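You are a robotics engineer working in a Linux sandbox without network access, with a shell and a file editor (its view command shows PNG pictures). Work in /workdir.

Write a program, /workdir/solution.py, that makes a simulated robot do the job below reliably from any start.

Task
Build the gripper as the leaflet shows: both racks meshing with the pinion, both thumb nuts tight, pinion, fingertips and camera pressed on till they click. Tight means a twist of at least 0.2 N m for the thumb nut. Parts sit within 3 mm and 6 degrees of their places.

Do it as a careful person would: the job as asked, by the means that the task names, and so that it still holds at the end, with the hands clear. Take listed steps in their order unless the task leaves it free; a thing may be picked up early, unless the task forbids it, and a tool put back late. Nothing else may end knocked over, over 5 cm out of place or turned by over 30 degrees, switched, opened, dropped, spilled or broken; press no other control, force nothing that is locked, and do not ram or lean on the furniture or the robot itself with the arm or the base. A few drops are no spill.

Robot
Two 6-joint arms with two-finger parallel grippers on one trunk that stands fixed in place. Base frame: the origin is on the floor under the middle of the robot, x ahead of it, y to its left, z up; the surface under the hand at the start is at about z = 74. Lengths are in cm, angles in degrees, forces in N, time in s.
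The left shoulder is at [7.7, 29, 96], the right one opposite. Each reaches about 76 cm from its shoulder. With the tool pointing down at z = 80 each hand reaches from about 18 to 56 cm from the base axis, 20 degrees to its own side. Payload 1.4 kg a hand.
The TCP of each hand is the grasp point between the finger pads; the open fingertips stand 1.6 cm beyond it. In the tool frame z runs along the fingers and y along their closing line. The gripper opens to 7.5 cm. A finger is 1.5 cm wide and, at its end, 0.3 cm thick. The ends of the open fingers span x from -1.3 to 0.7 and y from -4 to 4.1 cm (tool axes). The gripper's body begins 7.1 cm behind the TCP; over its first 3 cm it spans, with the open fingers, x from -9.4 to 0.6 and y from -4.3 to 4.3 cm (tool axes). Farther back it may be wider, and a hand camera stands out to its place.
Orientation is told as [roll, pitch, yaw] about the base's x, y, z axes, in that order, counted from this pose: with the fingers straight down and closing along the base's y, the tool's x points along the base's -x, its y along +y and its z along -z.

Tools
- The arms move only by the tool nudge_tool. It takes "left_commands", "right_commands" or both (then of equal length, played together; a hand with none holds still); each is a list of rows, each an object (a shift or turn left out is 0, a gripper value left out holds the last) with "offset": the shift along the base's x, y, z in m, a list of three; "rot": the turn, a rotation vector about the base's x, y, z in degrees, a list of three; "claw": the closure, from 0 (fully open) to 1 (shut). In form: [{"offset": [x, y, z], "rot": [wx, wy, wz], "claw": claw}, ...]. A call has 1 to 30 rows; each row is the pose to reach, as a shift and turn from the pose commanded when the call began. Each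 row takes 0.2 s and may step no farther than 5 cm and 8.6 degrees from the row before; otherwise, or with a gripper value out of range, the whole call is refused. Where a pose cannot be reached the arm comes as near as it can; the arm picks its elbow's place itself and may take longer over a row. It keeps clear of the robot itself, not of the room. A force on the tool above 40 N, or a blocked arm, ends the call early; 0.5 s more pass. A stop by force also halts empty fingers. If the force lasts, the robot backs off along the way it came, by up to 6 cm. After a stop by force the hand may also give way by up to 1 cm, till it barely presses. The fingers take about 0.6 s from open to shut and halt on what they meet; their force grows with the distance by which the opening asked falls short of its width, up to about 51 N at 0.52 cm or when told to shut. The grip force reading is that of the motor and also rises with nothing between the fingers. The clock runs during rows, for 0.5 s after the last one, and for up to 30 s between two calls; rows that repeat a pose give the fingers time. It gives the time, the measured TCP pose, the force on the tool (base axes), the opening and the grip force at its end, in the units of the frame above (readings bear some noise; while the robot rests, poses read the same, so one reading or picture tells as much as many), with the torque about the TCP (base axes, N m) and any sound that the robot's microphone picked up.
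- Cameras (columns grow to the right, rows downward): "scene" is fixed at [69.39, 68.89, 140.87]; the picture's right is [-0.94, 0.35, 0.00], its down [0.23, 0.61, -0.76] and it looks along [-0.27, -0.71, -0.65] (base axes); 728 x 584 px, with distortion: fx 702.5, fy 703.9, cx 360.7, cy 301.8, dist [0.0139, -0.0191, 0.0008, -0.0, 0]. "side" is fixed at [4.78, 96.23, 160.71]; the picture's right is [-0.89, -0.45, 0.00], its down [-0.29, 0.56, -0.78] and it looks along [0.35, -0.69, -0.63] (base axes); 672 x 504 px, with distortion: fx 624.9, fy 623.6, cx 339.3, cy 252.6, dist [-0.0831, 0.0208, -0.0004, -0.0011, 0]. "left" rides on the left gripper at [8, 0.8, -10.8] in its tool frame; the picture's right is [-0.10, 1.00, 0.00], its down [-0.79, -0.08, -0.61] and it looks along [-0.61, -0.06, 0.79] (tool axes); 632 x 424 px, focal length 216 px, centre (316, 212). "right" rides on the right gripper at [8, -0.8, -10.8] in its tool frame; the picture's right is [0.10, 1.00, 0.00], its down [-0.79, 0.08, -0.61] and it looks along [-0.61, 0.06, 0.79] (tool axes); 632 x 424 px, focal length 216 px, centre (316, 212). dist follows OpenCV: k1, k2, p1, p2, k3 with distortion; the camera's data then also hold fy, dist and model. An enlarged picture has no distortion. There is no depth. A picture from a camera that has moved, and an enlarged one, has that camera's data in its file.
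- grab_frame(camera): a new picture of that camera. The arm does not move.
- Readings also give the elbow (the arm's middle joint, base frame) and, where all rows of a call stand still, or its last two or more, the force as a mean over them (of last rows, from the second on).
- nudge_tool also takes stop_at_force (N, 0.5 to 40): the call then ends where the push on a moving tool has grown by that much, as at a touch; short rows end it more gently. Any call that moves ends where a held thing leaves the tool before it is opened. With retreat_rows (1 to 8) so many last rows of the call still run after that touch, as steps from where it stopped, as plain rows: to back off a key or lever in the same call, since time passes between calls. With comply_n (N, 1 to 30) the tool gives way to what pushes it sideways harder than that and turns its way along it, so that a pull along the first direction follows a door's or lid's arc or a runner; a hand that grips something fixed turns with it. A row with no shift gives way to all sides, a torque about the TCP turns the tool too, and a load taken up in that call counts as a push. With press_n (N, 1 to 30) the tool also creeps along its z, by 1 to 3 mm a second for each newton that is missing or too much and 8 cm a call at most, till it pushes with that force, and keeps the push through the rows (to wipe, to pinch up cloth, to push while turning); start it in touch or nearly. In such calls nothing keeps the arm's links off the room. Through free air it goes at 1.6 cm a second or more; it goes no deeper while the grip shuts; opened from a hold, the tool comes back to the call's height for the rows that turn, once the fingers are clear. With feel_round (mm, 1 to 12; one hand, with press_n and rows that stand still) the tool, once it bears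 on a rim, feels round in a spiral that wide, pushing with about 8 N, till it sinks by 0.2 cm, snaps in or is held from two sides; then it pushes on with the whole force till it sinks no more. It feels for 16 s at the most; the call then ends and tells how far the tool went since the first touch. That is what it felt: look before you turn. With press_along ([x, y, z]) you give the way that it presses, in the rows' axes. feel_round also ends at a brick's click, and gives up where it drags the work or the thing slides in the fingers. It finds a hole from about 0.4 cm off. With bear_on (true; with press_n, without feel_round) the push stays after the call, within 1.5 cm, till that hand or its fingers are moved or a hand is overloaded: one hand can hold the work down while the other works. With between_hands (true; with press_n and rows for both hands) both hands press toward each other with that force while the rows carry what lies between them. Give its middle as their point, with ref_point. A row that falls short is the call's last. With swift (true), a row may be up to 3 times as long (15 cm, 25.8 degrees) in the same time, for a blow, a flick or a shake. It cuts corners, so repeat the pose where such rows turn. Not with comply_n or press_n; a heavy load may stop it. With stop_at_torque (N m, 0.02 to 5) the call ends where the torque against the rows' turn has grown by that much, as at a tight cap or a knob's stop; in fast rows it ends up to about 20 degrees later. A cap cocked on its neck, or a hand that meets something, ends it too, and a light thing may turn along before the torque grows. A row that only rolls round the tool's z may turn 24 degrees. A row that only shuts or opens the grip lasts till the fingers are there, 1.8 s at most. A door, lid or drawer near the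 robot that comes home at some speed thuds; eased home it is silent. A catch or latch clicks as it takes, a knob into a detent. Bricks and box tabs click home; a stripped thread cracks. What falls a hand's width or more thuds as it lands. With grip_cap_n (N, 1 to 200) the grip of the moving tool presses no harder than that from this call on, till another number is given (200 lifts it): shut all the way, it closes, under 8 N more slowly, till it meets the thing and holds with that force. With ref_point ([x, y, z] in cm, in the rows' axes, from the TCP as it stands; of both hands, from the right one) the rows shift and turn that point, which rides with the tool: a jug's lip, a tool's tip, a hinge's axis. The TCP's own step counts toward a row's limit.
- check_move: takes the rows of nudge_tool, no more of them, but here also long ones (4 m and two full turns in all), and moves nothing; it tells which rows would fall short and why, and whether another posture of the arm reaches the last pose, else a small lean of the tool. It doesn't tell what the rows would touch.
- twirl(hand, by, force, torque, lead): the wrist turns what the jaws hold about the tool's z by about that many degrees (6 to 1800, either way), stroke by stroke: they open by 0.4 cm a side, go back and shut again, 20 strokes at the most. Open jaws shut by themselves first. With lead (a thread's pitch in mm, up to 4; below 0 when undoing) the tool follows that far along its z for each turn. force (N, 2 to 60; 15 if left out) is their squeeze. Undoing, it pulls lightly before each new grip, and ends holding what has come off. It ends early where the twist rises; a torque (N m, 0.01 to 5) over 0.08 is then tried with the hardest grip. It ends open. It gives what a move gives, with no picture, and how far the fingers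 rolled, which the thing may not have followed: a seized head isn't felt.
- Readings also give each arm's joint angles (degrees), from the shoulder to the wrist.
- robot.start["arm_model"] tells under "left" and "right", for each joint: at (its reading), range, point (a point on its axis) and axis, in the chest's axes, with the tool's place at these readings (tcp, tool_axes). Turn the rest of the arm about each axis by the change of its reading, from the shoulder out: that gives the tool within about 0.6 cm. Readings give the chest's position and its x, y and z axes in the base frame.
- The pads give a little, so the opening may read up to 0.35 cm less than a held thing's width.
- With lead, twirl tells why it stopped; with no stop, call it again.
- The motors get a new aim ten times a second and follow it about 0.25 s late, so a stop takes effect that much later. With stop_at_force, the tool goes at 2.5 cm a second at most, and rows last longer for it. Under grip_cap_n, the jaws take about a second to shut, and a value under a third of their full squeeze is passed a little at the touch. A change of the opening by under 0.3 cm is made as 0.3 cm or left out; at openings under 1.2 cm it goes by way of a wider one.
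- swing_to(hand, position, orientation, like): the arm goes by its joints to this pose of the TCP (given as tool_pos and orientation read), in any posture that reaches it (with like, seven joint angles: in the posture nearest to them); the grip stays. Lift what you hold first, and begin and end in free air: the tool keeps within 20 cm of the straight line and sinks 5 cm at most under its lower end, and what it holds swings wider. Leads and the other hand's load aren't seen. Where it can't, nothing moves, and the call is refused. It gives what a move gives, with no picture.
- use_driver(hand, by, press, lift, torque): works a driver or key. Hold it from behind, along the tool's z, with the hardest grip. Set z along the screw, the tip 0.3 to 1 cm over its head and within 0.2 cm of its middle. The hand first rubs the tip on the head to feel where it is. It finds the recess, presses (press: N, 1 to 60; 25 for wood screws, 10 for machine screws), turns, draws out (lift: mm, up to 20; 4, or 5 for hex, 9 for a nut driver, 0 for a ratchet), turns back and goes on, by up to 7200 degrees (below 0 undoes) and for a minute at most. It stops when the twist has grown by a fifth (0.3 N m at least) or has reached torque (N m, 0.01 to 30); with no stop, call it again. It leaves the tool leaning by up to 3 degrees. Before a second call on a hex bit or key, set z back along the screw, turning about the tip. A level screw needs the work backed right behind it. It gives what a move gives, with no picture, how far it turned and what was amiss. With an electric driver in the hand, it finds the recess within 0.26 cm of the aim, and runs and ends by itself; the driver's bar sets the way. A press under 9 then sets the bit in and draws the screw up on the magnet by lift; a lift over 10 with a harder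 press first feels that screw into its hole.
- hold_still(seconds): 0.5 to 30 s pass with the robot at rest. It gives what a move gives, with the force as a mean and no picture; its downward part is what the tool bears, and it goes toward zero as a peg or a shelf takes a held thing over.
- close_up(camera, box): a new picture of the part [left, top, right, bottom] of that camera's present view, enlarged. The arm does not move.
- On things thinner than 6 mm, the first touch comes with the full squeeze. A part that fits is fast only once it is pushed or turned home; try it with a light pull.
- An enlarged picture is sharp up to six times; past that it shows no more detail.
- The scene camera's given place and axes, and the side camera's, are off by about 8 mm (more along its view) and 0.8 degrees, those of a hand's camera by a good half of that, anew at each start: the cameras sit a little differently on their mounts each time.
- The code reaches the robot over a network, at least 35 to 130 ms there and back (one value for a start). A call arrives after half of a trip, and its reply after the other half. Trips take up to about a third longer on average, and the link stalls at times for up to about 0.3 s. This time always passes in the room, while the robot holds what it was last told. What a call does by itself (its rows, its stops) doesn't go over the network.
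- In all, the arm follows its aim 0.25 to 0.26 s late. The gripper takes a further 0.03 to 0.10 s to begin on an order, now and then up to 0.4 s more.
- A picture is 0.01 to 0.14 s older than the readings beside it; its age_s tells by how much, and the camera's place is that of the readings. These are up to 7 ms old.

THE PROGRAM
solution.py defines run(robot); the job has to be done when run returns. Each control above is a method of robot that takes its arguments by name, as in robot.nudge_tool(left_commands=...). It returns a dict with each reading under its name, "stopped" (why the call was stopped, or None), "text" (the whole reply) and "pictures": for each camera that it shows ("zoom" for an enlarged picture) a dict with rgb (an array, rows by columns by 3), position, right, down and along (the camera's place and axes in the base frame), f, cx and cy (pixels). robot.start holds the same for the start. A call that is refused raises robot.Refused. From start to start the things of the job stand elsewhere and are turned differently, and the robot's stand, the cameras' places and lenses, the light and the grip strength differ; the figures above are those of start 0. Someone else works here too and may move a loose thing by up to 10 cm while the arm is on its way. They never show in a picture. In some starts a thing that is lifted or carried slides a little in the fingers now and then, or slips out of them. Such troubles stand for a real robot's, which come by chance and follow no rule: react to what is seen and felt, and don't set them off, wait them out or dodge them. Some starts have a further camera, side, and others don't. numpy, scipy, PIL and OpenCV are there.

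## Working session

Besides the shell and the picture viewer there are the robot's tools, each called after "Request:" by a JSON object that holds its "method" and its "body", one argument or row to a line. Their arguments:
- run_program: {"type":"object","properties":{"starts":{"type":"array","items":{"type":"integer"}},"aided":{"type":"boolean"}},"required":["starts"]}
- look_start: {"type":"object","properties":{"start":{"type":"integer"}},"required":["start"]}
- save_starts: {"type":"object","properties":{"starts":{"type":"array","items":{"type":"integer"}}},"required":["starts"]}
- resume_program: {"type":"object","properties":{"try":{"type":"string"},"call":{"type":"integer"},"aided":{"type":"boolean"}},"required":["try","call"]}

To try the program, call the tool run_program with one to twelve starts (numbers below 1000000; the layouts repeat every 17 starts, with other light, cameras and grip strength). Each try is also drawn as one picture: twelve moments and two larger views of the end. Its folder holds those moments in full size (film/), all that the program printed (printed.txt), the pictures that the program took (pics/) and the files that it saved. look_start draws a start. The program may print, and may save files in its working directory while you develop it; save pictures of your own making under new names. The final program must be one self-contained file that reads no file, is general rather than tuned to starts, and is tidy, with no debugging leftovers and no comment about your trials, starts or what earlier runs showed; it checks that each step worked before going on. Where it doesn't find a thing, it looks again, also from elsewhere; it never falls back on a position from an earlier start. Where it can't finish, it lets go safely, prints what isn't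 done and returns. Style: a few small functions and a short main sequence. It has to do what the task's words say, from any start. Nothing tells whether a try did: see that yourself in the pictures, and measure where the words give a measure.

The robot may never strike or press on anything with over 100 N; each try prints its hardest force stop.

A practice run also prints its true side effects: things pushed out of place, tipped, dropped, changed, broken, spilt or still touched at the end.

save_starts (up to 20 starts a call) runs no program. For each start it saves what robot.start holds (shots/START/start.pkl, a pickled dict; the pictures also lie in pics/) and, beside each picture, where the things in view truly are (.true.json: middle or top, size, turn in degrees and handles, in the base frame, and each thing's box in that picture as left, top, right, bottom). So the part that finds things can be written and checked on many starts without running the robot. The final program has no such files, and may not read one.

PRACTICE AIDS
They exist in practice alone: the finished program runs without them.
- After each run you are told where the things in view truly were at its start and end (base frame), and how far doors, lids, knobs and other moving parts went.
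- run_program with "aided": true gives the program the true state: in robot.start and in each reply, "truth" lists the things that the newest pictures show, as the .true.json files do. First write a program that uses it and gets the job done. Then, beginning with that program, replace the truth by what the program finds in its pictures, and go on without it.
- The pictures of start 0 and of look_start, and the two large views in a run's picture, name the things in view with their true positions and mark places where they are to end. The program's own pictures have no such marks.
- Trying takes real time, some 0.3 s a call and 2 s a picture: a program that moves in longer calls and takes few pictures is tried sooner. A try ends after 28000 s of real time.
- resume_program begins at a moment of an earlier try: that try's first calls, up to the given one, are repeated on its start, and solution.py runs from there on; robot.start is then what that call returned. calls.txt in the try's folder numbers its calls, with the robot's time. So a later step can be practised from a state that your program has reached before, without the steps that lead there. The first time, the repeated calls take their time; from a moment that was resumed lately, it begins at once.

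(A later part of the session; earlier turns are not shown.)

```bash
cd /workdir && cat src/f_*.py
```

```text
# ---------------------------------------------------------------- choosing hands and grasps

# Where a part can be pinched, the best first: the closing axis, the width and the point.
GRIPS = dict(body=[(Y, 5.8, (2, 0, 2.6)), (Y, 5.8, (-2, 0, 2.6))],
             servo=[(Y, 2.0, (1, 0, 3.45)), (X, 5.4, (1, 0, 2.9))],
             pinion=[(Y, 2.7, (0, 0, 0.72))],
             bearing=[(Y, 2.2, (0, 0, 0.62))],
             rack=[(Y, 0.81, (1.79, 0, 3.7)), (X, 1.14, (1.79, 0, 3.7))],
             spacer=[(Y, 1.4, (0, 0, 1.5))],
             cover=[(Y, 5.8, (0, 0, 0.3))],
             nut=[(Y, 2.5, (0, 0, 0.85))],
             finger=[(X, 1.29, (0, 1.87, 2.8)), (Y, 1.77, (0, 1.87, 2.8))],
             tip=[(Y, 2.28, (0, 0, 1.4)), (X, 1.49, (0, 0, 1.4)), (Z, 2.5, (0, 0, 1.25))],
             camera=[(X, 2.2, (0, 0, 1.7)), (Y, 1.6, (0, 0, 1.7)), (Z, 3.2, (0, 0, 1.6))])
# In how many turns about its upright axis a part looks the same.
TURNS = dict(pinion=16, bearing=24, spacer=24, nut=24, cover=2, tip=2, camera=2)
# A thumb nut's strokes: their angle and the hand's possible headings in degrees, and the hand's height over the nut.
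STROKE, HEADINGS, NUT_GRIP = 180, range(0, 360, 15), 2.2


@cache
def twins(name):
    count = TURNS.get(name, 1)
    return np.array([spin(360 * k / count) for k in range(count)])


@cache
def grasps(name, off_middle):
    """The tool's poses in the part's frame, all round each closing axis; the width held at each, and its cost."""
    poses, widths, costs = [], [], []
    shifts = [(0, 0), *ring(0.5, 4)] if off_middle else [(0, 0)]
    for (axis, width, point), flip, angle, (dx, dz) in product(GRIPS[name], (1, -1), range(0, 360, 10), shifts):
        along = spin(angle, axis)[:3, :3] @ (X if axis[2] else -Z)
        slant = abs((angle + 45) % 90 - 45) * DEG
        beyond = (0.5 - 0.6 * np.sin(slant)) / np.cos(slant)
        T = pose(point, np.c_[np.cross(flip * axis, along), flip * axis, along]) @ pose([dx, 0, dz + beyond - 1.55])
        if SHAPES[name].distance(apply(T, np.array([[-0.2, 0, 1.1]]))) < 0.1 or dx == dz == 0:
            poses.append(T)
            widths.append(width)
            costs.append(4 * np.hypot(dx, dz) + (width != widths[0]) * (0.2 if name in ("rack", "finger") else 1.5))
    return np.array(poses), np.array(widths), np.array(costs)


def laid(name, R, xy):
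    """The part resting on the table with this orientation and with its middle over xy."""
    T, shape = pose(turn=R[:3, :3]), SHAPES[name]
    return pose([*(xy - apply(T, shape.middle)[:2]), TABLE - apply(T, shape.vertices)[:, 2].min()]) @ T


def free_spots(table, thing, count=11):
    """Places in easy reach, spread over the table, with as much room round them as can be had."""
    grid = np.array(list(product(np.arange(26, 52, 1.5), np.arange(-42, 46, 1.5), [TABLE + 0.3])))
    gaps = CELL * cv2.distanceTransform(table.mat, cv2.DIST_L2, 3)[table.cell(grid)]
    for other in table.things(thing):
        gaps = np.minimum(gaps, other.shape.distance(apply(inv(other.T), grid)))
    spots = []
    for near in [(34, 0), (34, 28), (34, -28), (44, 14), (44, -14), (32, 14), (32, -14), (45, 30), (45, -30), (44, 0), (34, 42)][:count]:
        merit = gaps.clip(max=10) - 0.4 * np.linalg.norm(grid[:, :2] - near, axis=1)
        if gaps.max() > min(thing.shape.radius + 1.5, 6):
            spots.append(grid[np.where(gaps > min(thing.shape.radius + 1.5, 6), merit, -99).argmax(), :2])
            gaps[np.linalg.norm(grid[:, :2] - spots[-1], axis=1) < 5] = 0
    return spots


def strain(arm, tools, lift, slant=0.15, margin=0):
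    """How awkward these tool poses are for the arm, if it also has to rise from them; inf if out of reach."""
    cost = np.full(tools.shape[:-2], np.inf)
    lean = np.arccos(-tools[..., 2, 2].clip(-1, 1)) / DEG
    usable = (np.abs(tools[..., 2, 1]) < slant) & (lean < 62)
    low, high = arm.angles(tools[usable]), arm.angles(raised(tools[usable], lift))
    room = np.minimum(arm.room(low), arm.room(high))
    stretch = np.nan_to_num(50 - np.minimum(low[:, 2], high[:, 2]) / DEG).clip(0)
    near = (room > 3) & (tools[usable][:, 0, 3] < 38)
    points = hand_points(4)[0][::4] @ tools[usable][near][:, :3, :3].swapaxes(1, 2) + tools[usable][near][:, None, :3, 3]
    room[near] = np.minimum(room[near], 3 * (off_board(points).min(1) - margin) - 1)
    cost[usable] = np.where(room > 3, (lean[usable] / 30) ** 2 + ((16 - room).clip(0) / 10) ** 2 + (stretch / 10) ** 2, np.inf)
    return cost


def stroke_strain(arms, nuts, margin=0):
    """How awkward a stroke on a nut at these poses is, for each arm and each heading that it may start at."""
    tools = np.array([nuts @ tool_pose(NUT_GRIP * Z, yaw) for yaw in HEADINGS])
    cost = np.array([strain(arm, tools, 4, margin=margin) for arm in arms])
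    return np.max([np.roll(cost, k, 1) for k in range(STROKE // HEADINGS.step + 1)], 0)


def fits(table, arm, thing, T, grasp, width, spare):
    """Whether the hand, opened wider than the part by `spare`, can come down round the part at pose T."""
    points, room = hand_points(min(width + spare, OPEN))
    if thing.shape.distance(apply(grasp, np.vstack([points, hand_points(width + 0.2)[0]]))).min() < 0:
        return False
    return all(table.clearance(apply(raised(T @ grasp, up), points), room, table.things(thing)) > 0
               and leeway(arm, arm.angles(raised(T @ grasp, 1.6 * up)), points) > 0 for up in (0, 1.5, 3))


def hindrance(table, arm, thing, T, grasp, width, seated):
    """The extra cost of this grasp at pose T: inf where the hand has no room, some where its camera sees the seat badly."""
    if not fits(table, arm, thing, T, grasp, width, 0.7 if seated else 1.6):
        return np.inf
    if not seated or thing.name == "body":
        return 0
    mouth = raised(T, ENTRY[thing.name])
    arm.lens.camera = mouth @ grasp @ arm.mount
    in_sight = next(arm.lens.group_edges(table.assembly(), table.body, [(thing.shape, mouth, 0.08)], 2))
    ray = np.linspace(apply(mouth, thing.shape.middle), arm.lens.camera[:3, 3], 30)[3:]
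    hidden = thing.name == "camera" and table.clearance(ray, np.zeros(len(ray)), table.things(thing)) < 0.7
    return 16 * hidden + 8 * (len(in_sight) < 130)


def plan(table, thing, seat, off_middle=False):
    """The first move on the part's best way to its seat, which may lead by places on the table.

    Gives the arm, the part's pose (of those that look alike), the grasp, its width, where the part
    goes, and whether that is the seat.
    """
    name, (holds, widths, extra), arms = thing.name, grasps(thing.name, off_middle), table.arms
    between = [side for side in sides(name)[1:] if thing.T[2, 2] - 0.1 < side[2, 2] < 0.45]
    postures = [spin(yaw) for yaw in range(0, 360 // TURNS.get(name, 1), 30)]
    postures += [spin(yaw) @ side for side in between for yaw in range(0, 360, 30)]
    spots = free_spots(table, thing, 5 if off_middle or len(between) > 2 else 11)
    places = [thing.T, *(laid(name, R, xy) for xy in spots for R in postures), seat]
    poses = np.array(places)[:, None] @ twins(name)
    tools = poses[:, :, None] @ holds
    costs = [strain(arm, tools, 5) for arm in arms]
    for arm, T in table.shunned:
        costs[arms.index(arm)] += 6 * np.exp(-(((tools - T) ** 2).sum(-2) @ [3, 3, 3, 0.1]))
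    cost = np.concatenate(costs, -1) + np.tile(extra, 2)
    hull = hand_points(3)[0][ConvexHull(hand_points(3)[0]).vertices]
    lowest = np.array([(rows[..., :3] @ hull.T).min(-1) + rows[..., 3] for rows in tools[..., 2, :]])
    cost[np.tile(lowest < TABLE + 0.05, 2)] = np.inf
    cost[-1] *= 5
    checked = set()
    while True:
        best, rest = cost.min(1), np.r_[np.full(len(places) - 1, np.inf), 0]
        for _ in range(4):
            onward = (best + rest[:, None])[1:]
            total = best + onward.min(0) + 4
            rest[:-1] = total.min(1)[:-1]
        if rest[0] == np.inf and not off_middle:
            return plan(table, thing, seat, True)
        if rest[0] == np.inf:
            raise Trouble(f"there is no way to bring the {name} to its seat")
        stops, here = [], 0
        while here != len(places) - 1:
            g = total[here].argmin()
            there = onward[:, g].argmin() + 1
            stops += [(k, cost[k, :, g].argmin(), g) for k in (here, there)]
            here = there
        if checked.issuperset(stops):
            (_, twin, g), (there, last_twin, _) = stops[:2]
            plan.info = rest[0], len(stops) // 2, len(checked)  # dev
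            return (arms[g // len(holds)], poses[0, twin], holds[g % len(holds)], widths[g % len(holds)],
                    poses[there, last_twin], len(stops) == 2)
        for k, twin, g in set(stops) - checked:
            a, h = divmod(g, len(holds))
            cost[k, twin, g] += hindrance(table, arms[a], thing, poses[k, twin], holds[h], widths[h], k == len(places) - 1)
        checked.update(stops)


def spare_place(table, arm):
    """The easiest free place for the held part, on the side that is about lowest now."""
    held, T = arm.held, arm.tool() @ arm.held.T
    side = max((side @ twin for side in sides(held.name) for twin in twins(held.name)), key=lambda side: side[2, :3] @ T[2, :3])
    places = np.array([laid(held.name, spin(yaw) @ side, xy) for xy in free_spots(table, held) for yaw in range(0, 360, 20)])
    cost = strain(arm, places @ inv(held.T), 5, 1.0) + np.linalg.norm(places[:, :3, 3] - T[:3, 3], axis=1) / 20
    order = np.argsort(cost)
    return next((T for T in places[order[:40]] if fits(table, arm, held, T, inv(held.T), held.width, 1.6)), places[order[0]])


def awkwardness(arms, bodies):
    """How hard the work on a body at each of these poses would be, with the fingers straight down."""
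    def each(tools):
        return np.array([strain(arm, bodies @ np.array(tools)[:, None], 5) for arm in arms])
    cost = each([tool_pose((0, -3.94, 4.3), -90, -35), tool_pose((0, -3.94, 4.3), 90, 40)]).min((0, 1))
    for stud in (STUD, BACK @ STUD):
        cost += stroke_strain(arms, bodies @ raised(stud, 3), 2).min((0, 1))
    for z in (5, 13):
        cost += 2 * each([tool_pose((0, 0, z), yaw) for yaw in (0, 180)]).min((0, 1))
    return cost


def can_take(table, thing):
    holds, widths, _ = grasps(thing.name, True)
    poses = thing.T @ twins(thing.name)[:12]
    cost = np.array([strain(arm, poses[:, None] @ holds, 5) for arm in table.arms])
    return any(fits(table, table.arms[a], thing, poses[twin], holds[g], widths[g], 1.9)
               for a, twin, g in np.argwhere(cost < np.inf)[np.argsort(cost[cost < np.inf])[:120]])


def leaves_room(table, T):
    """Whether each part can still be taken when the gripper grows at pose T, or has crept toward that part."""
    trial = Table(table.arms)
    for name, _, _ in STEPS:
        for thing in table.loose:
            way = (thing.middle - T[:3, 3]) * [1, 1, 0]
            trial.body = pose(2 * unit(way)) @ T
            if thing.name == name and np.linalg.norm(way) < 28 and not can_take(trial, thing) and can_take(Table(table.arms), thing):
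                return False
        trial.body = T
        trial.built.append((name, inv(T) @ trial.seat()))
    return True


def work_places(table, body):
    """Poses for the body that make the work easy, the best first; its present one counts as somewhat better."""
    poses = np.array([body.T] + [pose([x, y, TABLE]) @ spin(yaw)
                                 for x, y, yaw in product(np.arange(33, 47, 2.5), np.arange(-35, 41, 2.5), range(0, 360, 20))])
    cost = np.max([awkwardness(table.arms, pose(dx * X) @ poses) for dx in (-3.5, 1)], 0)
    cost[1:] += 1.5 + np.linalg.norm(poses[1:, :2, 3] - [37, 0], axis=1) / 40
    outline = np.array(list(product(np.linspace(-6.6, 6.6, 9), np.linspace(-4.8, 2.9, 6), [0.6])))
    cramped = np.full((1, 3), np.inf)
    for k in np.argsort(cost)[:np.isfinite(cost).sum()]:
        points = apply(poses[k], outline)
        free = k == 0 or table.mat[table.cell(points)].all() and all(
            thing.shape.distance(apply(inv(thing.T), points)).min() > 2.5 for thing in table.things(body))
        if free and cdist(cramped, [poses[k, :3, 3]]).min() > 2.5:
            if leaves_room(table, poses[k]):
                yield poses[k]
            else:
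                cramped = np.vstack([cramped, poses[k, :3, 3]])


# ---------------------------------------------------------------- the leaflet's steps

# Each part, the earlier one that it goes on (0 is the body), and its seat in that one's frame.
PITCH_RADIUS = 1.2
RACK, STUD, BACK = pose([0.41, -1.875, 2.7]), pose([5.2, 0, 3.2]), spin(180)
STEPS = [("servo", 0, pose([0, 0, 0.5])), ("pinion", 1, pose([0, 0, 3.9])), ("bearing", 2, pose([0, 0, 1.0])),
         ("rack", 0, RACK), ("rack", 0, BACK @ RACK), ("spacer", 0, STUD), ("spacer", 0, BACK @ STUD),
         ("cover", 0, pose([0, 0, 5.5])), ("nut", 0, raised(STUD, 3.58)), ("nut", 0, BACK @ raised(STUD, 3.58)),
         ("finger", 4, pose([1.79, 0, 3.45])), ("finger", 5, pose([1.79, 0, 3.45])),
         ("tip", 11, pose([0, 1.875, 4.0])), ("tip", 12, pose([0, 1.875, 4.0])), ("camera", 0, pose([0, -3.94, 1.72]))]
# How far above its seat a part meets what guides it, and the parts that click home.
ENTRY = dict(servo=2.65, pinion=0.42, bearing=0.8, rack=0.82, spacer=4.3, cover=2.0, nut=0.72, finger=1.35, tip=2.0, camera=1.1)
CLICKS = ("pinion", "tip", "camera")
```

```bash
cd /workdir && cat src/g_*.py; cat build.py; cat dev/full.py; cat dev/tail.txt; cat dev/hook.py; cat dev/edit.py
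```

```text
# ---------------------------------------------------------------- taking and leaving parts

def pick(table, arm, thing, grasp, width):
    """Looks at the part twice on the way down, and takes it."""
    shapes, blockers = alone(thing.name), table.blockers(thing.middle, thing)
    turn = 1e-3 if TURNS.get(thing.name) == 24 and thing.T[2, 2] > 0.9 else 0.1
    top = thing.top - apply(thing.T @ grasp, 1.55 * Z)[2]
    arm.opening = min(width + 1.8, OPEN)
    table.travel(arm, arm.above(thing.T @ grasp, top + 3.0))
    table.loose.remove(thing)
    table.lost = thing.middle
    for height, slide in ((top + 0.6, 1.5), (0, 0.5)):
        T, score = measure(arm, shapes, thing.T, [0.4, 0.4, 0.15, 0.006, 0.006, turn], slide, blockers)
        log("pick", score, error(thing.T, T))
        if score < 0.35:
            raise Trouble(f"the {thing.name} is not where it was")
        thing.T = T
        arm.line(arm.above(T @ grasp, height), 0.7)
    arm.settle(thing.T @ grasp)
    log("settled", error(arm.tool(), thing.T @ grasp))
    arm.open_to(0)
    T = inv(arm.tool()) @ thing.T
    arm.held = Thing(thing.name, pose([0, -(T @ grasp)[1, 3], 0]) @ T, width=width)
    if holding(arm):
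        arm.rise(3.5)
    check_hold(arm)


def let_go(table, arm):
    """Opens the hand as far as there is room, and rises clear of the part; gives the part as it was left."""
    held, thing = arm.held, Thing(arm.held.name, arm.tool() @ arm.held.T)
    spare = next((spare for spare in (1.8, 1.2) if fits(table, arm, thing, thing.T, inv(held.T), held.width, spare)), 0.7)
    arm.open_to(held.width + spare)
    arm.held, table.lost = None, thing.middle
    arm.rise(thing.top - apply(arm.tool(), 1.55 * Z)[2] + 2.5)
    return thing


def put_down(table, arm, goal):
    """Sets the held part on the table; gives it as it stands there."""
    table.travel(arm, arm.above(goal @ inv(arm.held.T), 2.5))
    with suppress(Trouble):
        check_hold(arm)
    if not holding(arm):
        raise Trouble(f"the {arm.held.name} is not in the hand")
    arm.line(raised(goal @ inv(arm.held.T), -0.4), 0.5)
    log("put", error(goal, arm.tool() @ arm.held.T))
    thing = let_go(table, arm)
    return Thing(thing.name, pose((thing.middle - apply(goal, thing.shape.middle)) * [1, 1, 0]) @ goal)


def fetch(table, name, goal):
    """Takes a part of this kind, by way of the table if need be, so that it can go to the goal; gives the arm."""
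    parts = [thing for thing in table.loose if thing.name == name]
    if not parts:
        raise Trouble(f"the {name} is not to be found")
    thing = min(parts, key=lambda thing: np.linalg.norm(thing.middle - goal[:3, 3]))
    for _ in range(6):
        arm, thing.T, grasp, width, place, last = plan(table, thing, goal)
        log("==", name, arm.side, plan.info[1], "w", width, "at", thing.middle.round(), "lean", *(round(np.sign((T @ grasp)[2, 0]) * -np.arccos(-(T @ grasp)[2, 2].clip(-1, 1)) / DEG) for T in (thing.T, place)))
        table.make_way(arm)
        table.trying = arm, thing.T @ grasp
        pick(table, arm, thing, grasp, width)
        table.trying = arm, place @ grasp
        if last:
            arm.held.T = arm.held.T @ inv(place) @ goal
            return arm
        thing = put_down(table, arm, place)
        table.loose.append(thing)
    raise Trouble(f"the {name} cannot be held as its seat needs")


# ---------------------------------------------------------------- building parts in

def line_up(table, arm, shift):
    """Brings the held part by sight to where the shoulder alone will lower it to its shifted seat; gives the way left."""
    held = arm.held
    lever = 0 if TURNS.get(held.name) == 24 else held.shape.radius
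    for look in range(7):
        mouth = shift @ table.seat()
        _, beside, tilt = arm.miss(held.T, mouth, lever)
        gap = (arm.tool() @ held.T)[2, 3] - mouth[2, 3]
        log("line_up", look, "beside", beside, "tilt", tilt / DEG, "gap", gap)
        if gap > 1.3 or beside > 0.45 or tilt > 3 * DEG:
            if gap < 1:
                arm.rise(1.5 - gap)
            arc = arm.jacobian(arm.solve(mouth @ inv(held.T)))[:3, 1]
            arm.line(pose(arc / arc[2] * 0.65) @ mouth @ inv(held.T), 1.0)
        elif gap < 0.18:
            arm.dip(gap - 0.55)
        elif beside > 0.035 + 0.007 * look:
            arm.trim(held.T, mouth, lever)
        else:
            return gap
        sight(table, arm)
    return (arm.tool() @ held.T)[2, 3] - (shift @ table.seat())[2, 3]


def shove(table, name, off):
    """The sideways force that centres a pinion on its shaft's tip, or a meshing rack over its groove; else none."""
    across = table.body[:3, 1]
    way = -across * (across @ off[:3]) if name == "rack" else -off[:3] * [1, 1, 0]
    caught = name in ("pinion", "rack") and off[2] < ENTRY[name] - (0.2 if name == "rack" else 0.06)
    return unit(way) * min(1.2 + 13 * np.linalg.norm(way), 4) * (caught and 0.05 < np.linalg.norm(way) < 0.5)


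def sink(table, arm, height):
    """Takes the part down from this height for as long as it gives way or is in line; gives where it ends, 0 if home."""
    held = arm.held
    clicks = held.name in CLICKS
    forces = [19, 25, 30] if clicks else [5, 5, 8] if held.name == "rack" else [5, 8]
    while "snap" not in arm.sounds or not clicks:
        off = sight(table, arm)
        log("sink", off)
        if off[2] < 0.17 and not clicks:
            break
        aside = shove(table, held.name, off)
        if 0.4 < off[2] < height - 0.25 and not aside.any():
            arm.line(raised(table.seat(), -0.15) @ inv(held.T), 0.6)
        elif forces and (aside.any() or np.hypot(*off[:2]) < (0.2 if off[2] < ENTRY[held.name] - 0.25 else 0.1)):
            arm.press((arm.tool() @ held.T)[:3, 3], forces.pop(0), aside)
        else:
            return max(off[2], 0.01)
        height = off[2]
    return 0


def insert(table, arm):
    """Brings the held part into its seat; where it is held up, it tries again a little to each side."""
    held, arm.sounds = arm.held, ""
    height = entry = ENTRY[held.name]
    for x, y in [(0, 0), (0, 0), (1, 0), (-1, 0), (0, 1), (0, -1), (0, 0)]:
        aside = table.body[:3, :2] @ (x, y)
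        if height > entry - 0.7:
            arm.dip(line_up(table, arm, pose(0.06 * aside + entry * Z)) + 0.55)
            height = entry
        else:
            arm.rise(0.6)
            arm.line(pose(0.2 * aside - 0.15 * Z) @ table.seat() @ inv(held.T), 0.6)
        height = sink(table, arm, height)
        if height == 0:
            return
    raise Trouble(f"the {held.name} does not go home")


def leave(table, arm):
    """Lets go of the part in its seat, and makes sure that it sits there."""
    name, seat, k = arm.held.name, inv(table.body) @ table.seat(), len(table.built)
    let_go(table, arm)
    table.built.append((name, seat))
    pictures = [find_body(table, arm), *side_picture(table, arm)]
    pictures[0] = arm.look(apply(table.body @ seat, SHAPES[name].vertices))
    at, score = refit(table, pictures, k, [0.2, 0.2, 0.2, 0.03, 0.03, 0.1])
    own = refit(table, pictures[:1], k, [0.2, 0.2, 0.2, 0.03, 0.03, 0.1])  # dev
    if name not in CLICKS and (score < 0.3 or np.linalg.norm(change(seat, at)[:3]) > 0.25):
        table.built.pop()
        table.loose += [Thing(name, table.body @ at)] * (score > 0.35)
        raise Trouble(f"the {name} does not sit in its place")
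    if name in PLAY:
        table.built[k] = name, refit(table, pictures, k)[0]


# ---------------------------------------------------------------- tightening the thumb nuts

# A nut's height in the body when it is down, and the pitch of its thread.
NUT_DOWN, PITCH = 6.15, 0.1
# The twists (N m, beyond what free turning takes) that show a tight nut: alone, and with the body turning along.
FIRM, STIFF = 0.27, 0.22


def stroke(table, arm, k, usual):
    """Turns the k-th part, a nut, piece by piece till it feels firm; gives the angle turned and the twist after each piece.

    The hand presses the body on the table meanwhile, so that it stays.
    """
    arm.open_to(0)
    if abs(arm.gap - 2.4) > 0.3:
        raise Trouble("the nut is not between the fingers")
    axis, twists, nut = arm.tool()[:3, 3], [], table.built[k][1]
    piece = 15 if nut[2, 3] < NUT_DOWN + 0.1 else 30
    path = np.array([q + arm.load(q, axis, -14 * Z) for q in arm.round_about(arm.tool(), axis, -STROKE, 7.6)])
    arm.play(np.linspace(arm.q, path[0], 4)[1:])
    for rows in np.split(path[1:], STROKE // piece):
        arm.play(rows)
        twists.append(arm.reply[arm.side + "_torque"][2])
        table.built[k] = "nut", raised(nut, -min(PITCH * piece * len(twists) / 360, nut[2, 3] - NUT_DOWN))
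        if twists[-1] > usual + FIRM or len(twists) > 1 and min(twists[-2:]) > usual + STIFF:
            break
    log("stroke", str(np.array(twists).round(2)), "usual", usual, "gap", arm.gap, arm.reply[arm.side + "_wrist_force"], true("nut"))
    arm.rest()
    arm.open_to(3.6)
    return piece * len(twists), twists


def screw_down(table, k):
    """Turns the k-th part, a thumb nut, till it is down and tight."""
    nut = table.built[k][1]
    cost = stroke_strain(table.arms, table.body @ nut)
    if cost.min() == np.inf:
        raise Trouble("the nut is out of reach")
    a, heading = np.unravel_index(cost.argmin(), cost.shape)
    arm, hold = table.arms[a], raised(nut, NUT_DOWN - nut[2, 3]) @ tool_pose(NUT_GRIP * Z, HEADINGS[heading])
    table.make_way(arm)
    arm.opening = 4.0
    table.travel(arm, raised(table.body @ hold, 3))
    for height in (1.9, 0):
        find_body(table, arm, 1.0)
        start = raised(level(table.body) @ hold, height)
        arm.line(start, 0.6)
        arm.settle(start)
    for _ in range(24):
        usual, before = np.median(table.free_twists), table.body
        turn, twists = stroke(table, arm, k, usual)
        arm.follow(arm.round_about(start, start[:3, 3], -turn, 20)[::-1], 2.8, swift=True)
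        find_body(table, arm, 1.0, [before @ nut @ spin(-a) @ inv(nut) for a in (7, 14, 21, 28) if turn < STROKE or twists[-1] > usual + STIFF])
        if twists[-1] > usual + (STIFF if change(before, table.body)[5] < -5 * DEG else FIRM):
            arm.rise(3.5)
            if table.built[k][1][2, 3] > NUT_DOWN + 0.2:
                raise Trouble("the nut jams before it is down")
            return
        table.free_twists += twists
        start = level(table.body) @ hold
        arm.settle(start)
    raise Trouble("the nut does not get tight")


# ---------------------------------------------------------------- the job

def place_body(table):
    """Stands the body where the hands can work on it from above."""
    body = next((thing for thing in table.loose if thing.name == "body"), None)
    if body is None:
        raise Trouble("the body is not to be found")
    for goal in islice(work_places(table, body), 6):
        if np.all(goal == body.T):
            break
        try:
            plan(table, body, goal)
        except Trouble:
            continue
        table.loose.append(body := put_down(table, fetch(table, "body", goal), goal))
        break
    table.loose.remove(body)
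    table.body = body.T


def build_in(table):
    """Brings the leaflet's next part to its seat."""
    name = STEPS[len(table.built) - 1][0]
    arm = fetch(table, name, table.seat())
    clear_of_cover = pose(-2 * (name == "camera") * table.body[:3, 1])
    table.travel(arm, arm.above(clear_of_cover @ table.seat() @ inv(arm.held.T), ENTRY[name] + 2.5))
    arm.anchor()
    checkpoint("hover", arm.side)
    check_hold(arm)
    find_body(table, arm, 1.5)
    post_helper(table, arm, ENTRY[name] + 0.4)
    sight(table, arm)
    insert(table, arm)
    leave(table, arm)
    log("TRUE", true(name))


def free_hands(table):
    """Sets down what a hand still holds, and lifts the hands off the work."""
    for arm in table.arms:
        arm.rest()
        if holding(arm):
            arm.rise(5)
            table.make_way(arm)
            put_down(table, arm, spare_place(table, arm))
        elif arm is not table.helper and arm.tool()[2, 3] < TABLE + 16:
            if arm.opening == 0:
                arm.open_to(max(arm.gap, arm.held.width if arm.held else 0) + 0.8)
            arm.rise(4)
        if arm.held:
            table.lost, arm.held = arm.tool()[:3, 3], None
    table.make_way()


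def persist(table, step, *details):
    """Tries a step again after trouble, with free hands and after looking for what has got lost."""
    for attempt in range(7):
        try:
            if attempt:
                free_hands(table)
            if attempt and step is not survey:
                search(table, attempt > 2)
            return step(table, *details)
        except Trouble as trouble:
            log("TROUBLE", trouble, true(None))
            table.shunned += [table.trying] * (table.trying is not None)
            table.trying, cause = None, trouble
    raise cause


def run(robot):
    table, done = Table([Arm(robot, side) for side in ("left", "right")]), 0
    try:
        persist(table, survey)
        persist(table, place_body)
        for name, _, _ in STEPS:
            checkpoint("begin")
            persist(table, build_in)
            if name == "nut":
                checkpoint("screw")
                for k in reversed([k for k, (part, _) in enumerate(table.built) if part == "nut"]):
                    persist(table, screw_down, k)
            done += 1
    except Trouble as trouble:
        print(f"Not done, since {trouble}:", ", ".join(name for name, _, _ in STEPS[done:]))
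    with suppress(Trouble):
        free_hands(table)
import glob,sys,re
s='\n\n'.join(open(f).read().rstrip('\n')+'\n' for f in sorted(glob.glob('/workdir/src/*.py')))
dev=open('/workdir/dev/tail.txt').read()
open('/workdir/dev/main.py','w').write(s+dev)
if sys.argv[1:]==['final']:
    out=[l for l in s.split('\n') if not re.match(r'\s*(log|checkpoint)\(',l) and not l.endswith('# dev')]
    open('/workdir/solution.py','w').write('\n'.join(out))
import sys; sys.path.insert(0,'/workdir/dev')
import hook,main
def run(robot):
    s=hook.Session(robot);main.run(s.robot);print('built',len(s.table.built)-1,'cpu %.0f'%hook.time.process_time())


def true(name):
    return ""


def true_hold(arm, T):
    return ""


def checkpoint(*a, **k):
    pass


def log(*items):
    print(*(f"[{' '.join(f'{v:.1f}' for v in i * np.repeat([10, 1 / DEG], 3))}]" if np.shape(i) == (6,) else
            round(i, 2) if isinstance(i, float) else i for i in items), file=open('log.txt', 'a'))
"""development wrapper: records pictures, prints, and draws overlays"""
import sys,pickle,time,cv2,numpy as np,os
import main as M
np.set_printoptions(precision=2,suppress=True,linewidth=200)
NAMES={'gripper body':'body','servo':'servo','ball bearing':'bearing','cover plate':'cover','gear rack':'rack','black spacer':'spacer','gripper finger':'finger','brass pinion':'pinion','thumb nut':'nut','rubber fingertip':'tip','wrist camera':'camera'}
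def draw(pic,items,gamma=.7,k=1,crop=False,text=''):
    im=cv2.resize((255*(pic.rgb[...,::-1]/255.)**gamma).astype(np.uint8),None,fx=k,fy=k,interpolation=cv2.INTER_CUBIC);U=[np.zeros((0,2))]
    for i,(shape,T) in enumerate(items):
        P,uv,N=pic.edges(shape,T,[(s,t,.02) for j,(s,t) in enumerate(items) if j!=i]);U.append(uv)
        if not len(P): continue
        d,w=pic.steps(uv,N,2)
        for p,ok in zip((uv+.5)*k-.5,(np.abs(d)<1.3)&(w>0)): cv2.circle(im,tuple(np.round(p*16).astype(int)),10,(0,255,255) if ok else (255,0,255),-1,cv2.LINE_AA,4)
    U=np.vstack(U)*k
    if crop and len(U): a=np.maximum(U.min(0)-25,0).astype(int);b=(U.max(0)+25).astype(int);im=im[a[1]:b[1],a[0]:b[0]].copy()
    cv2.putText(im,text,(3,14),0,.45,(255,255,255),1,cv2.LINE_AA);return im
def pack(pic): return dict(rgb=pic.rgb,f=pic.f,cx=pic.centre[0]+.5,cy=pic.centre[1]+.5,right=pic.camera[:3,0],down=pic.camera[:3,1],along=pic.camera[:3,2],position=pic.camera[:3,3])
import json,glob
def true_pose(t):
    n=NAMES[t['name']];yaw=t['yaw']+dict(rack=180,finger=180,tip=255).get(n,0)
    R=M.spin(yaw)
    if t['tilt']>45 or (n in('tip','camera') and t['foot_top_z'][1]-t['foot_top_z'][0]<2): R=R@(M.spin(90,M.Y) if n=='tip' else M.spin(90,M.X))
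    return n,M.raised(M.laid(n,R,np.array(t['centre'][:2])),t['foot_top_z'][0]-74)
def true_things(s):
    th={}
    for f in glob.glob(f'/workdir/shots/{s%17}/pics/*.true.json'):
        for t in json.load(open(f))['things']: th[(t['name'],tuple(t['centre']))]=t
    return list(th.values())
def true_table(things,arms=None):
    tb=M.Table(arms)
    for t in things:
        n,T=true_pose(t)
        if n=='body': tb.body=T;continue
        tb.loose.append(M.Thing(n,T))
        if n in M.STANDS: tb.stands.append(M.Thing('stand',T,M.STANDS[n][1]))
    return tb
class Fake:
    def __init__(s,n): s.start=pickle.load(open(f'/workdir/shots/{n}/start.pkl','rb'))
def show(T):
    l=np.degrees(np.arccos(np.clip(abs(T[2,2]),0,1)));return '(%.2f %.2f %.2f y%.1f t%.1f)'%(*T[:3,3],np.degrees(np.arctan2(T[1,0],T[0,0])),l)
def err(e): return '[%.1f %.1f %.1f mm|%.1f %.1f %.1f]'%(*(e[:3]*10),*np.degrees(e[3:]))
import copy
class Proxy:
    "counts calls, keeps the last truth"
    def __init__(s,robot,n=0): s._r=robot;s.start=robot.start;s.n=n;s.truth=robot.start.get('truth',[]);s.last=robot.start;s.pics=0;s.limit=3300
    def __getattr__(s,k):
        if k.startswith('_'): raise AttributeError(k)
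        f=getattr(s._r,k)
        if isinstance(f,type): return f
        def g(**a):
            s.n+=1
            if s.n>s.limit: raise RuntimeError('dev abort')
            r=f(**a);s.last=r if 't' in r else s.last;s.pics+=k in('close_up','grab_frame')
            if r.get('truth'): s.truth=r['truth']
            with open('replies.txt','a') as o: o.write(f"#{s.n} {k} {({x:y for x,y in a.items() if 'commands' not in x})} rows={len(a.get('left_commands',a.get('right_commands',[])))}\n{r['text']}\n")
            if r.get('stopped') or r.get('heard'): M.log('#%d'%s.n,'stopped:',r.get('stopped'),'heard:',r.get('heard'))
            return r
        return g
def save(fn,robot,state):
    for a in state['arms']: a.robot=None
    pickle.dump((robot.n,state),open(fn,'wb'))
    for a in state['arms']: a.robot=robot
    print('saved',fn,'call',robot.n)
def load(fn,robot):
    n,state=pickle.load(open(fn,'rb'));robot=Proxy(robot,n)
    for a in state['arms']: a.robot=robot
    return robot,state
def start_no(): return int(os.getcwd().split('start')[-1].split('_')[0])
FITS=[]
_fit=M.fit
def fit(pictures,shapes,T,*a,**k):
    r=_fit(pictures,shapes,T,*a,**k)
    for p in pictures:
        same=[i for i,f in enumerate(FITS) if f[0] is p and f[1][0][0] is shapes[0][0]]
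        if not same: FITS.append((p,shapes,r[0],r[1],p.camera));del FITS[:-12]
        elif r[1]>FITS[same[0]][3]: FITS[same[0]]=(p,shapes,r[0],r[1],p.camera)
    return r
KEEP=[False];M.fit=fit
def sheet(fn='fits.png',n=4,w=380,sel=slice(None)):
    from plot import grid
    ims=[]
    for i,(p,sh,T,sc,cam) in list(enumerate(FITS))[sel]:
        T=p.camera@M.inv(cam)@T
        im=draw(p,[(s,T@at) for s,at in sh],crop=True)[::-1,::-1];k=min(w/im.shape[1],w*.75/im.shape[0]);im=cv2.resize(im,None,fx=k,fy=k,interpolation=cv2.INTER_AREA)
        cv2.putText(im,f'{i} {sc:.2f}',(3,14),0,.45,(255,255,255),1,cv2.LINE_AA);ims.append(im)
    if ims: grid(ims,n,fn)
def rel(robot,name,near=None):
    "true centre of a part in the body frame"
    b=[t for t in robot.truth if t['name']=='gripper body']
    if not b: return None
    B=true_pose(b[0])[1];o=[]
    for t in robot.truth:
        if NAMES.get(t['name'])==name:
            c=M.apply(M.inv(B),np.array(t['centre']))
            if np.linalg.norm(c[:2])<9: o.append('(%.2f %.2f foot %.1f top %.1f yaw %.0f tilt %.0f)'%(c[0],c[1],t['foot_top_z'][0]-74,t['foot_top_z'][1]-74,(t['yaw']-b[0]['yaw']+180)%360-180,t['tilt']))
    return ' '.join(o)+' body %s %s'%(b[0]['centre'],b[0]['yaw'])
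def extra(r):
    import re
    return ' | '.join(l for l in r['text'].splitlines() if not re.match(r'(left_|right_|chest|left joints|right joints)',l))
class Session:
    "a development run with checkpoints"
    def __init__(s,robot,fn=None):
        s.t0=time.time();s.table=None;s.robot=Proxy(robot)
        if fn:
            s.robot.n,s.table,s.side=pickle.load(open('/workdir/runs/'+fn,'rb'))
            for a in s.table.arms: a.robot=s.robot;a.read(robot.start)
            s.table.free_twists=getattr(s.table,'free_twists',[.12])
        M.checkpoint=s.checkpoint;M.true=s.true;init=M.Table.__init__
        def grab(t,arms):
            init(t,arms);s.table=s.table or t
        M.Table.__init__=grab
        look=M.Arm.look
        def keep(arm,*a,**k):
            p=look(arm,*a,**k);M.log('#%d'%s.robot.n) if 0 else None;return p
        M.Arm.look=keep
    def true(s,name):
        if name is None:
            s.sheet();return 'call %d t %s'%(s.robot.n,s.robot.last.get('t'))
        return rel(s.robot,name)
    def sheet(s): sheet('fits%d.jpg'%s.robot.n,n=4,w=300,sel=slice(-12,None))
    def checkpoint(s,tag,side=None):
        arms=s.table.arms;keep=[(a.reply,a.lens.smooth,a.lens.rgb) for a in arms]
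        for a in arms: a.robot=a.reply=a.lens.smooth=a.lens.rgb=None
        pickle.dump((s.robot.n,s.table,side),open(f'{len(s.table.built)}{tag}_{s.robot.n}.pkl','wb'))
        for a,k in zip(arms,keep): a.robot=s.robot;a.reply,a.lens.smooth,a.lens.rgb=k
        if tag=='begin': M.log('STEP',len(s.table.built),'call',s.robot.n,'t',s.robot.last.get('t'),'real %.0f cpu %.0f'%(time.time()-s.t0,time.process_time()))
    def arm(s): return s.table.arms[s.side=='right']
    def steps(s,end=16):
        try:
            while len(s.table.built)<end:
                s.checkpoint('begin');M.persist(s.table,M.build_in)
                if s.table.built[-1][0]=='nut': s.checkpoint('screw');[M.persist(s.table,M.screw_down,k) for k in range(len(s.table.built)-1,8,-1)]
        except M.Trouble as e: print('TROUBLE',e)
        s.checkpoint('begin')
def sub(fn,a,b,n=1):
    s=open('/workdir/src/'+fn).read();assert s.count(a)>=1,(fn,a);assert n==0 or s.count(a)==n,(fn,a,s.count(a))
    open('/workdir/src/'+fn,'w').write(s.replace(a,b))
def between(fn,a,b,new):
    s=open('/workdir/src/'+fn).read();i=s.index(a);j=s.index(b,i) if b else len(s)
    open('/workdir/src/'+fn,'w').write(s[:i]+new+s[j:])
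```

```bash
cd /workdir && cat dev/st2.py; cat dev/seg.py; cat dev/t_plan.py; cat dev/t_near2.py; python3 dev/seg.py 042_start36 14 '.' 90 | cut -c1-200
```

```text
import sys,glob,re,collections
for f in sorted(sum((glob.glob(f'/workdir/runs/{a}_*/log.txt') for a in sys.argv[1:]),[])):
    L=open(f).read().split('\n');out=[];name='';n=0;mv=0
    for i,l in enumerate(L):
        if l.startswith('=='): name=l.split()[1];n=0;mv+=1
        if l.startswith('line_up 0'): n+=1
        if l.startswith('TRUE'): out.append(f'{name[:3]}{n}'+(f'/{mv}' if mv>1 else ''));mv=0;n=0
        if l.startswith('STEP 1 '): mv=0
        if l.startswith('TROUBLE'):
            t=re.sub(r'the |arm was |stopped in row \d+ \(\w+ hand\): |\(readings.*measured one|; commanded.*one| t [\dN].*','',re.sub('the ','',l[8:]))
            out.append(f'\n    !{name}{n}: {t[:90]}\n   ');n=0
    print(f.split('/')[-2],' '.join(out).replace('\n    \n','\n'))
import re,sys
# run step [regex] [max]
L=open(f'/workdir/runs/{sys.argv[1]}/log.txt').read().split('\n');n=int(sys.argv[2])
i=[k for k,l in enumerate(L) if l.startswith('STEP %d '%n)][0];j=([k for k,l in enumerate(L) if l.startswith('STEP %d '%(n+1))]+[len(L)])[0]
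out=[l[:170] for l in L[i:j] if re.match(sys.argv[3] if sys.argv[3:] else '',l)]
print('=====',sys.argv[1],len(out));print('\n'.join(out[:int(sys.argv[4]) if sys.argv[4:] else 60]))
from hook import *
from main import *
for s in map(int,sys.argv[1:]):
    arms=[Arm(Fake(s),h) for h in('left','right')];tb=true_table(true_things(s),arms);t0=time.time()
    if os.path.exists(f'/workdir/data/s{s}.pkl'):
        S=pickle.load(open(f'/workdir/data/s{s}.pkl','rb'));P=[]
        for w in S['wide']:
            p=Picture(w['pic']);p.camera=inv(S['D'])@p.camera;p.blockers=[(jaws_shape(7.5),inv(S['D'])@w['tool'],.04)];P.append(p)
        tb.chart(P)
    body=Thing('body',tb.body);tb.body=None;tb.loose.append(body);o=['%.1f %s'%(awkwardness(arms,body.T[None])[0],show(body.T))]
    for k,T in zip(range(6),work_places(tb,body)):
        if np.all(T==body.T): o.append('stay');break
        try: plan(tb,body,T);o.append('-> %d %.1f %s n%d'%(k,awkwardness(arms,T[None])[0],show(T),plan.info[1]));body.T=T;break
        except Trouble: pass
    else: o.append('STUCK')
    tb.loose.remove(body);tb.body=body.T;print(s,*o,'%.0fs'%(time.time()-t0));o=[]
    for name,_,_ in STEPS:
        th=min((t for t in tb.loose if t.name==name),key=lambda t:np.linalg.norm(t.middle-tb.body[:3,3]))
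        try:
            arm,T,g,w,goal,last=plan(tb,th,tb.seat());o.append('%s %d:%.0f'%(name[:3],plan.info[1],plan.info[0]-4*plan.info[1])+(' L%d'%(-np.sign((goal@g)[2,0])*np.degrees(np.arccos(-(goal@g)[2,2].clip(-1,1)))) if name=='cover' else ''))
        except Trouble: o.append('%s FAIL(%.0f,%.0f)'%(name,*th.middle[:2]))
        tb.loose.remove(th);tb.built.append((name,inv(tb.body)@tb.seat()))
    print('   ',', '.join(o),'%.0fs'%(time.time()-t0))
from hook import *
from main import *
B=np.load('/workdir/data/biases.npy')
for s,nm in ((2,'tip'),(10,'tip')):
    arms=[Arm(Fake(s),h) for h in('left','right')];tb=true_table(true_things(s),arms);tb.body=None
    th=min((t for t in tb.loose if t.name==nm),key=lambda t:t.middle[0]);tb.loose=[th];tb.stands=[];print(s,nm,show(th.T))
    for b in [np.zeros((2,6)),*B[::2]]:
        arms[0].bias,arms[1].bias=b;o=[]
        for om in (False,True):
            holds,widths,ex=grasps(nm,om);poses=th.T@twins(nm)[:12]
            for arm in arms:
                c=strain(arm,poses[:,None]@holds,5)
                ok=[(t,g) for t,g in np.argwhere(c<np.inf) if fits(tb,arm,th,poses[t],holds[g],widths[g],1.6)]
                if ok:
                    t,g=max(ok,key=lambda tg:min(leeway(arm,arm.angles(raised(poses[tg[0]]@holds[tg[1]],up)),hand_points(widths[tg[1]]+1.6)[0]) for up in (0,2.4,4.8)))
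                    T=poses[t]@holds[g];o.append('%s %s n%d w%.1f z%s x%s lee %.1f'%(om,arm.side,len(ok),widths[g],T[:3,2].round(1),T[:3,0].round(1),min(leeway(arm,arm.angles(raised(T,up)),hand_points(widths[g]+1.6)[0]) for up in (0,2.4,4.8))))
            if o: break
        print('  ',o[:2])Traceback (most recent call last):
  File "/workdir/dev/seg.py", line 4, in <module>
    i=[k for k,l in enumerate(L) if l.startswith('STEP %d '%n)][0];j=([k for k,l in enumerate(L) if l.startswith('STEP %d '%(n+1))]+[len(L)])[0]
      ~~~~~~~~~~~~~~~~~~~~~~~~~~~~~~~~~~~~~~~~~~~~~~~~~~~~~~~~~^^^
IndexError: list index out of range
```

```bash
cd /workdir && python3 dev/seg.py 042_start36 13 '.' 120 | cut -c1-200; cd dev; python3 t_near2.py
```

```text
===== 042_start36 28
STEP 13 call 1476 t 1954.0 real 3107 cpu 124
== tip left 3 w 2.28 at [18. -5. 75.] lean -10 -10
pick 0.0 [-5.3 14.0 -0.0 0.0 0.0 0.3]
TROUBLE the tip is not where it was call 1479 t 1968.0
identify [17.5 -4.3 74.8] 3.47 [('tip', 4.0), ('tip', 3.8)]
identify [17.8 -4.3 74.9] 3.47 [('tip', 0.6), ('tip', 0.6)]
== tip right 3 w 2.28 at [18. -4. 75.] lean -10 -10
pick 0.12 [-16.8 6.9 0.1 -0.0 -0.0 -0.6]
TROUBLE the tip is not where it was call 1504 t 2057.9
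identify [17.4 -4.2 74.8] 3.51 [('tip', 3.9), ('tip', 3.8)]
identify [17.8 -4.3 74.8] 3.51 [('tip', 0.9), ('tip', 0.6)]
== tip right 3 w 2.28 at [18. -4. 75.] lean -21 -20
pick 0.15 [20.1 -3.3 -0.2 0.0 -0.0 -2.9]
TROUBLE the tip is not where it was call 1529 t 2147.2
identify [17.2 -4.2 74.8] 3.37 [('tip', 6.8), ('tip', 6.8)]
== tip right 3 w 2.28 at [18. -4. 75.] lean -10 -10
pick 0.13 [4.5 19.5 -0.0 0.0 0.0 -0.9]
TROUBLE the tip is not where it was call 1557 t 2211.6
identify [17.2 -4.  74.8] 3.65 [('tip', 6.9), ('tip', 6.9)]
== tip right 3 w 2.28 at [18. -4. 75.] lean -20 -20
pick 0.13 [21.2 -7.5 0.1 -0.0 0.0 -3.4]
TROUBLE the tip is not where it was call 1585 t 2279.1
identify [17.2 -4.2 74.8] 3.42 [('tip', 6.6), ('tip', 6.6)]
== tip right 3 w 2.28 at [18. -4. 75.] lean -10 -10
pick 0.11 [18.3 -6.7 -0.3 -0.0 0.0 -1.0]
TROUBLE the tip is not where it was call 1613 t 2345.0
identify [17.2 -4.1 74.8] 3.69 [('tip', 6.6), ('tip', 6.6)]
TROUBLE there is no way to bring the tip to its seat call 1639 t 2400.4
2 tip (18.73 -3.87 74.75 y-155.0 t90.0)
   ['True left n2 w2.3 z[-0.3 -0.1 -0.9] x[-0.9 -0.4  0.3] lee 0.0', 'True right n2 w2.3 z[-0.3 -0.1 -0.9] x[-0.9 -0.4  0.3] lee 0.0']
   ['True left n12 w2.3 z[-0.6 -0.3 -0.8] x[-0.7 -0.3  0.6] lee 0.4']
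   []
   []
   ['True left n6 w2.3 z[-0.3 -0.1 -0.9] x[-0.9 -0.4  0.3] lee 0.2', 'True right n6 w2.3 z[-0.3 -0.1 -0.9] x[-0.9 -0.4  0.3] lee 0.1']
   ['True left n8 w2.3 z[-0.2 -0.1 -1. ] x[-0.9 -0.4  0.2] lee 0.2']
   ['False left n6 w2.3 z[-0.5 -0.2 -0.9] x[-0.8 -0.4  0.5] lee 0.3']
   ['False right n4 w2.3 z[-0.5 -0.2 -0.9] x[-0.8 -0.4  0.5] lee 0.8']
   ['True left n4 w2.3 z[-0.3 -0.1 -0.9] x[-0.9 -0.4  0.3] lee 0.1']
10 tip (19.05 -1.39 74.75 y4.0 t90.0)
   ['False left n6 w2.3 z[-0.5 -0.  -0.9] x[-0.9 -0.1  0.5] lee 3.2', 'False right n6 w2.3 z[-0.5 -0.  -0.9] x[-0.9 -0.1  0.5] lee 3.2']
   ['False left n8 w2.3 z[-0.5 -0.  -0.9] x[-0.9 -0.1  0.5] lee 3.3', 'False right n6 w2.3 z[-0.5 -0.  -0.9] x[-0.9 -0.1  0.5] lee 2.4']
   ['False left n6 w2.3 z[-0.5 -0.  -0.9] x[-0.9 -0.1  0.5] lee 3.2', 'False right n6 w2.3 z[-0.5 -0.  -0.9] x[-0.9 -0.1  0.5] lee 3.2']
   ['False left n6 w2.3 z[-0.5 -0.  -0.9] x[-0.9 -0.1  0.5] lee 2.7', 'False right n6 w2.3 z[-0.5 -0.  -0.9] x[-0.9 -0.1  0.5] lee 2.8']
   ['False left n6 w2.3 z[-0.5 -0.  -0.9] x[-0.9 -0.1  0.5] lee 3.4', 'False right n6 w2.3 z[-0.5 -0.  -0.9] x[-0.9 -0.1  0.5] lee 3.3']
   ['False left n6 w2.3 z[-0.5 -0.  -0.9] x[-0.9 -0.1  0.5] lee 3.2', 'False right n6 w2.3 z[-0.5 -0.  -0.9] x[-0.9 -0.1  0.5] lee 2.5']
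   ['False left n10 w2.3 z[-0.5 -0.  -0.9] x[-0.9 -0.1  0.5] lee 3.6', 'False right n4 w2.3 z[-0.5 -0.  -0.9] x[-0.9 -0.1  0.5] lee 2.3']
   ['False left n6 w2.3 z[-0.5 -0.  -0.9] x[-0.9 -0.1  0.5] lee 3.1', 'False right n6 w2.3 z[-0.5 -0.  -0.9] x[-0.9 -0.1  0.5] lee 3.0']
   ['False left n6 w2.3 z[-0.5 -0.  -0.9] x[-0.9 -0.1  0.5] lee 3.2', 'False right n6 w2.3 z[-0.5 -0.  -0.9] x[-0.9 -0.1  0.5] lee 2.9']
```

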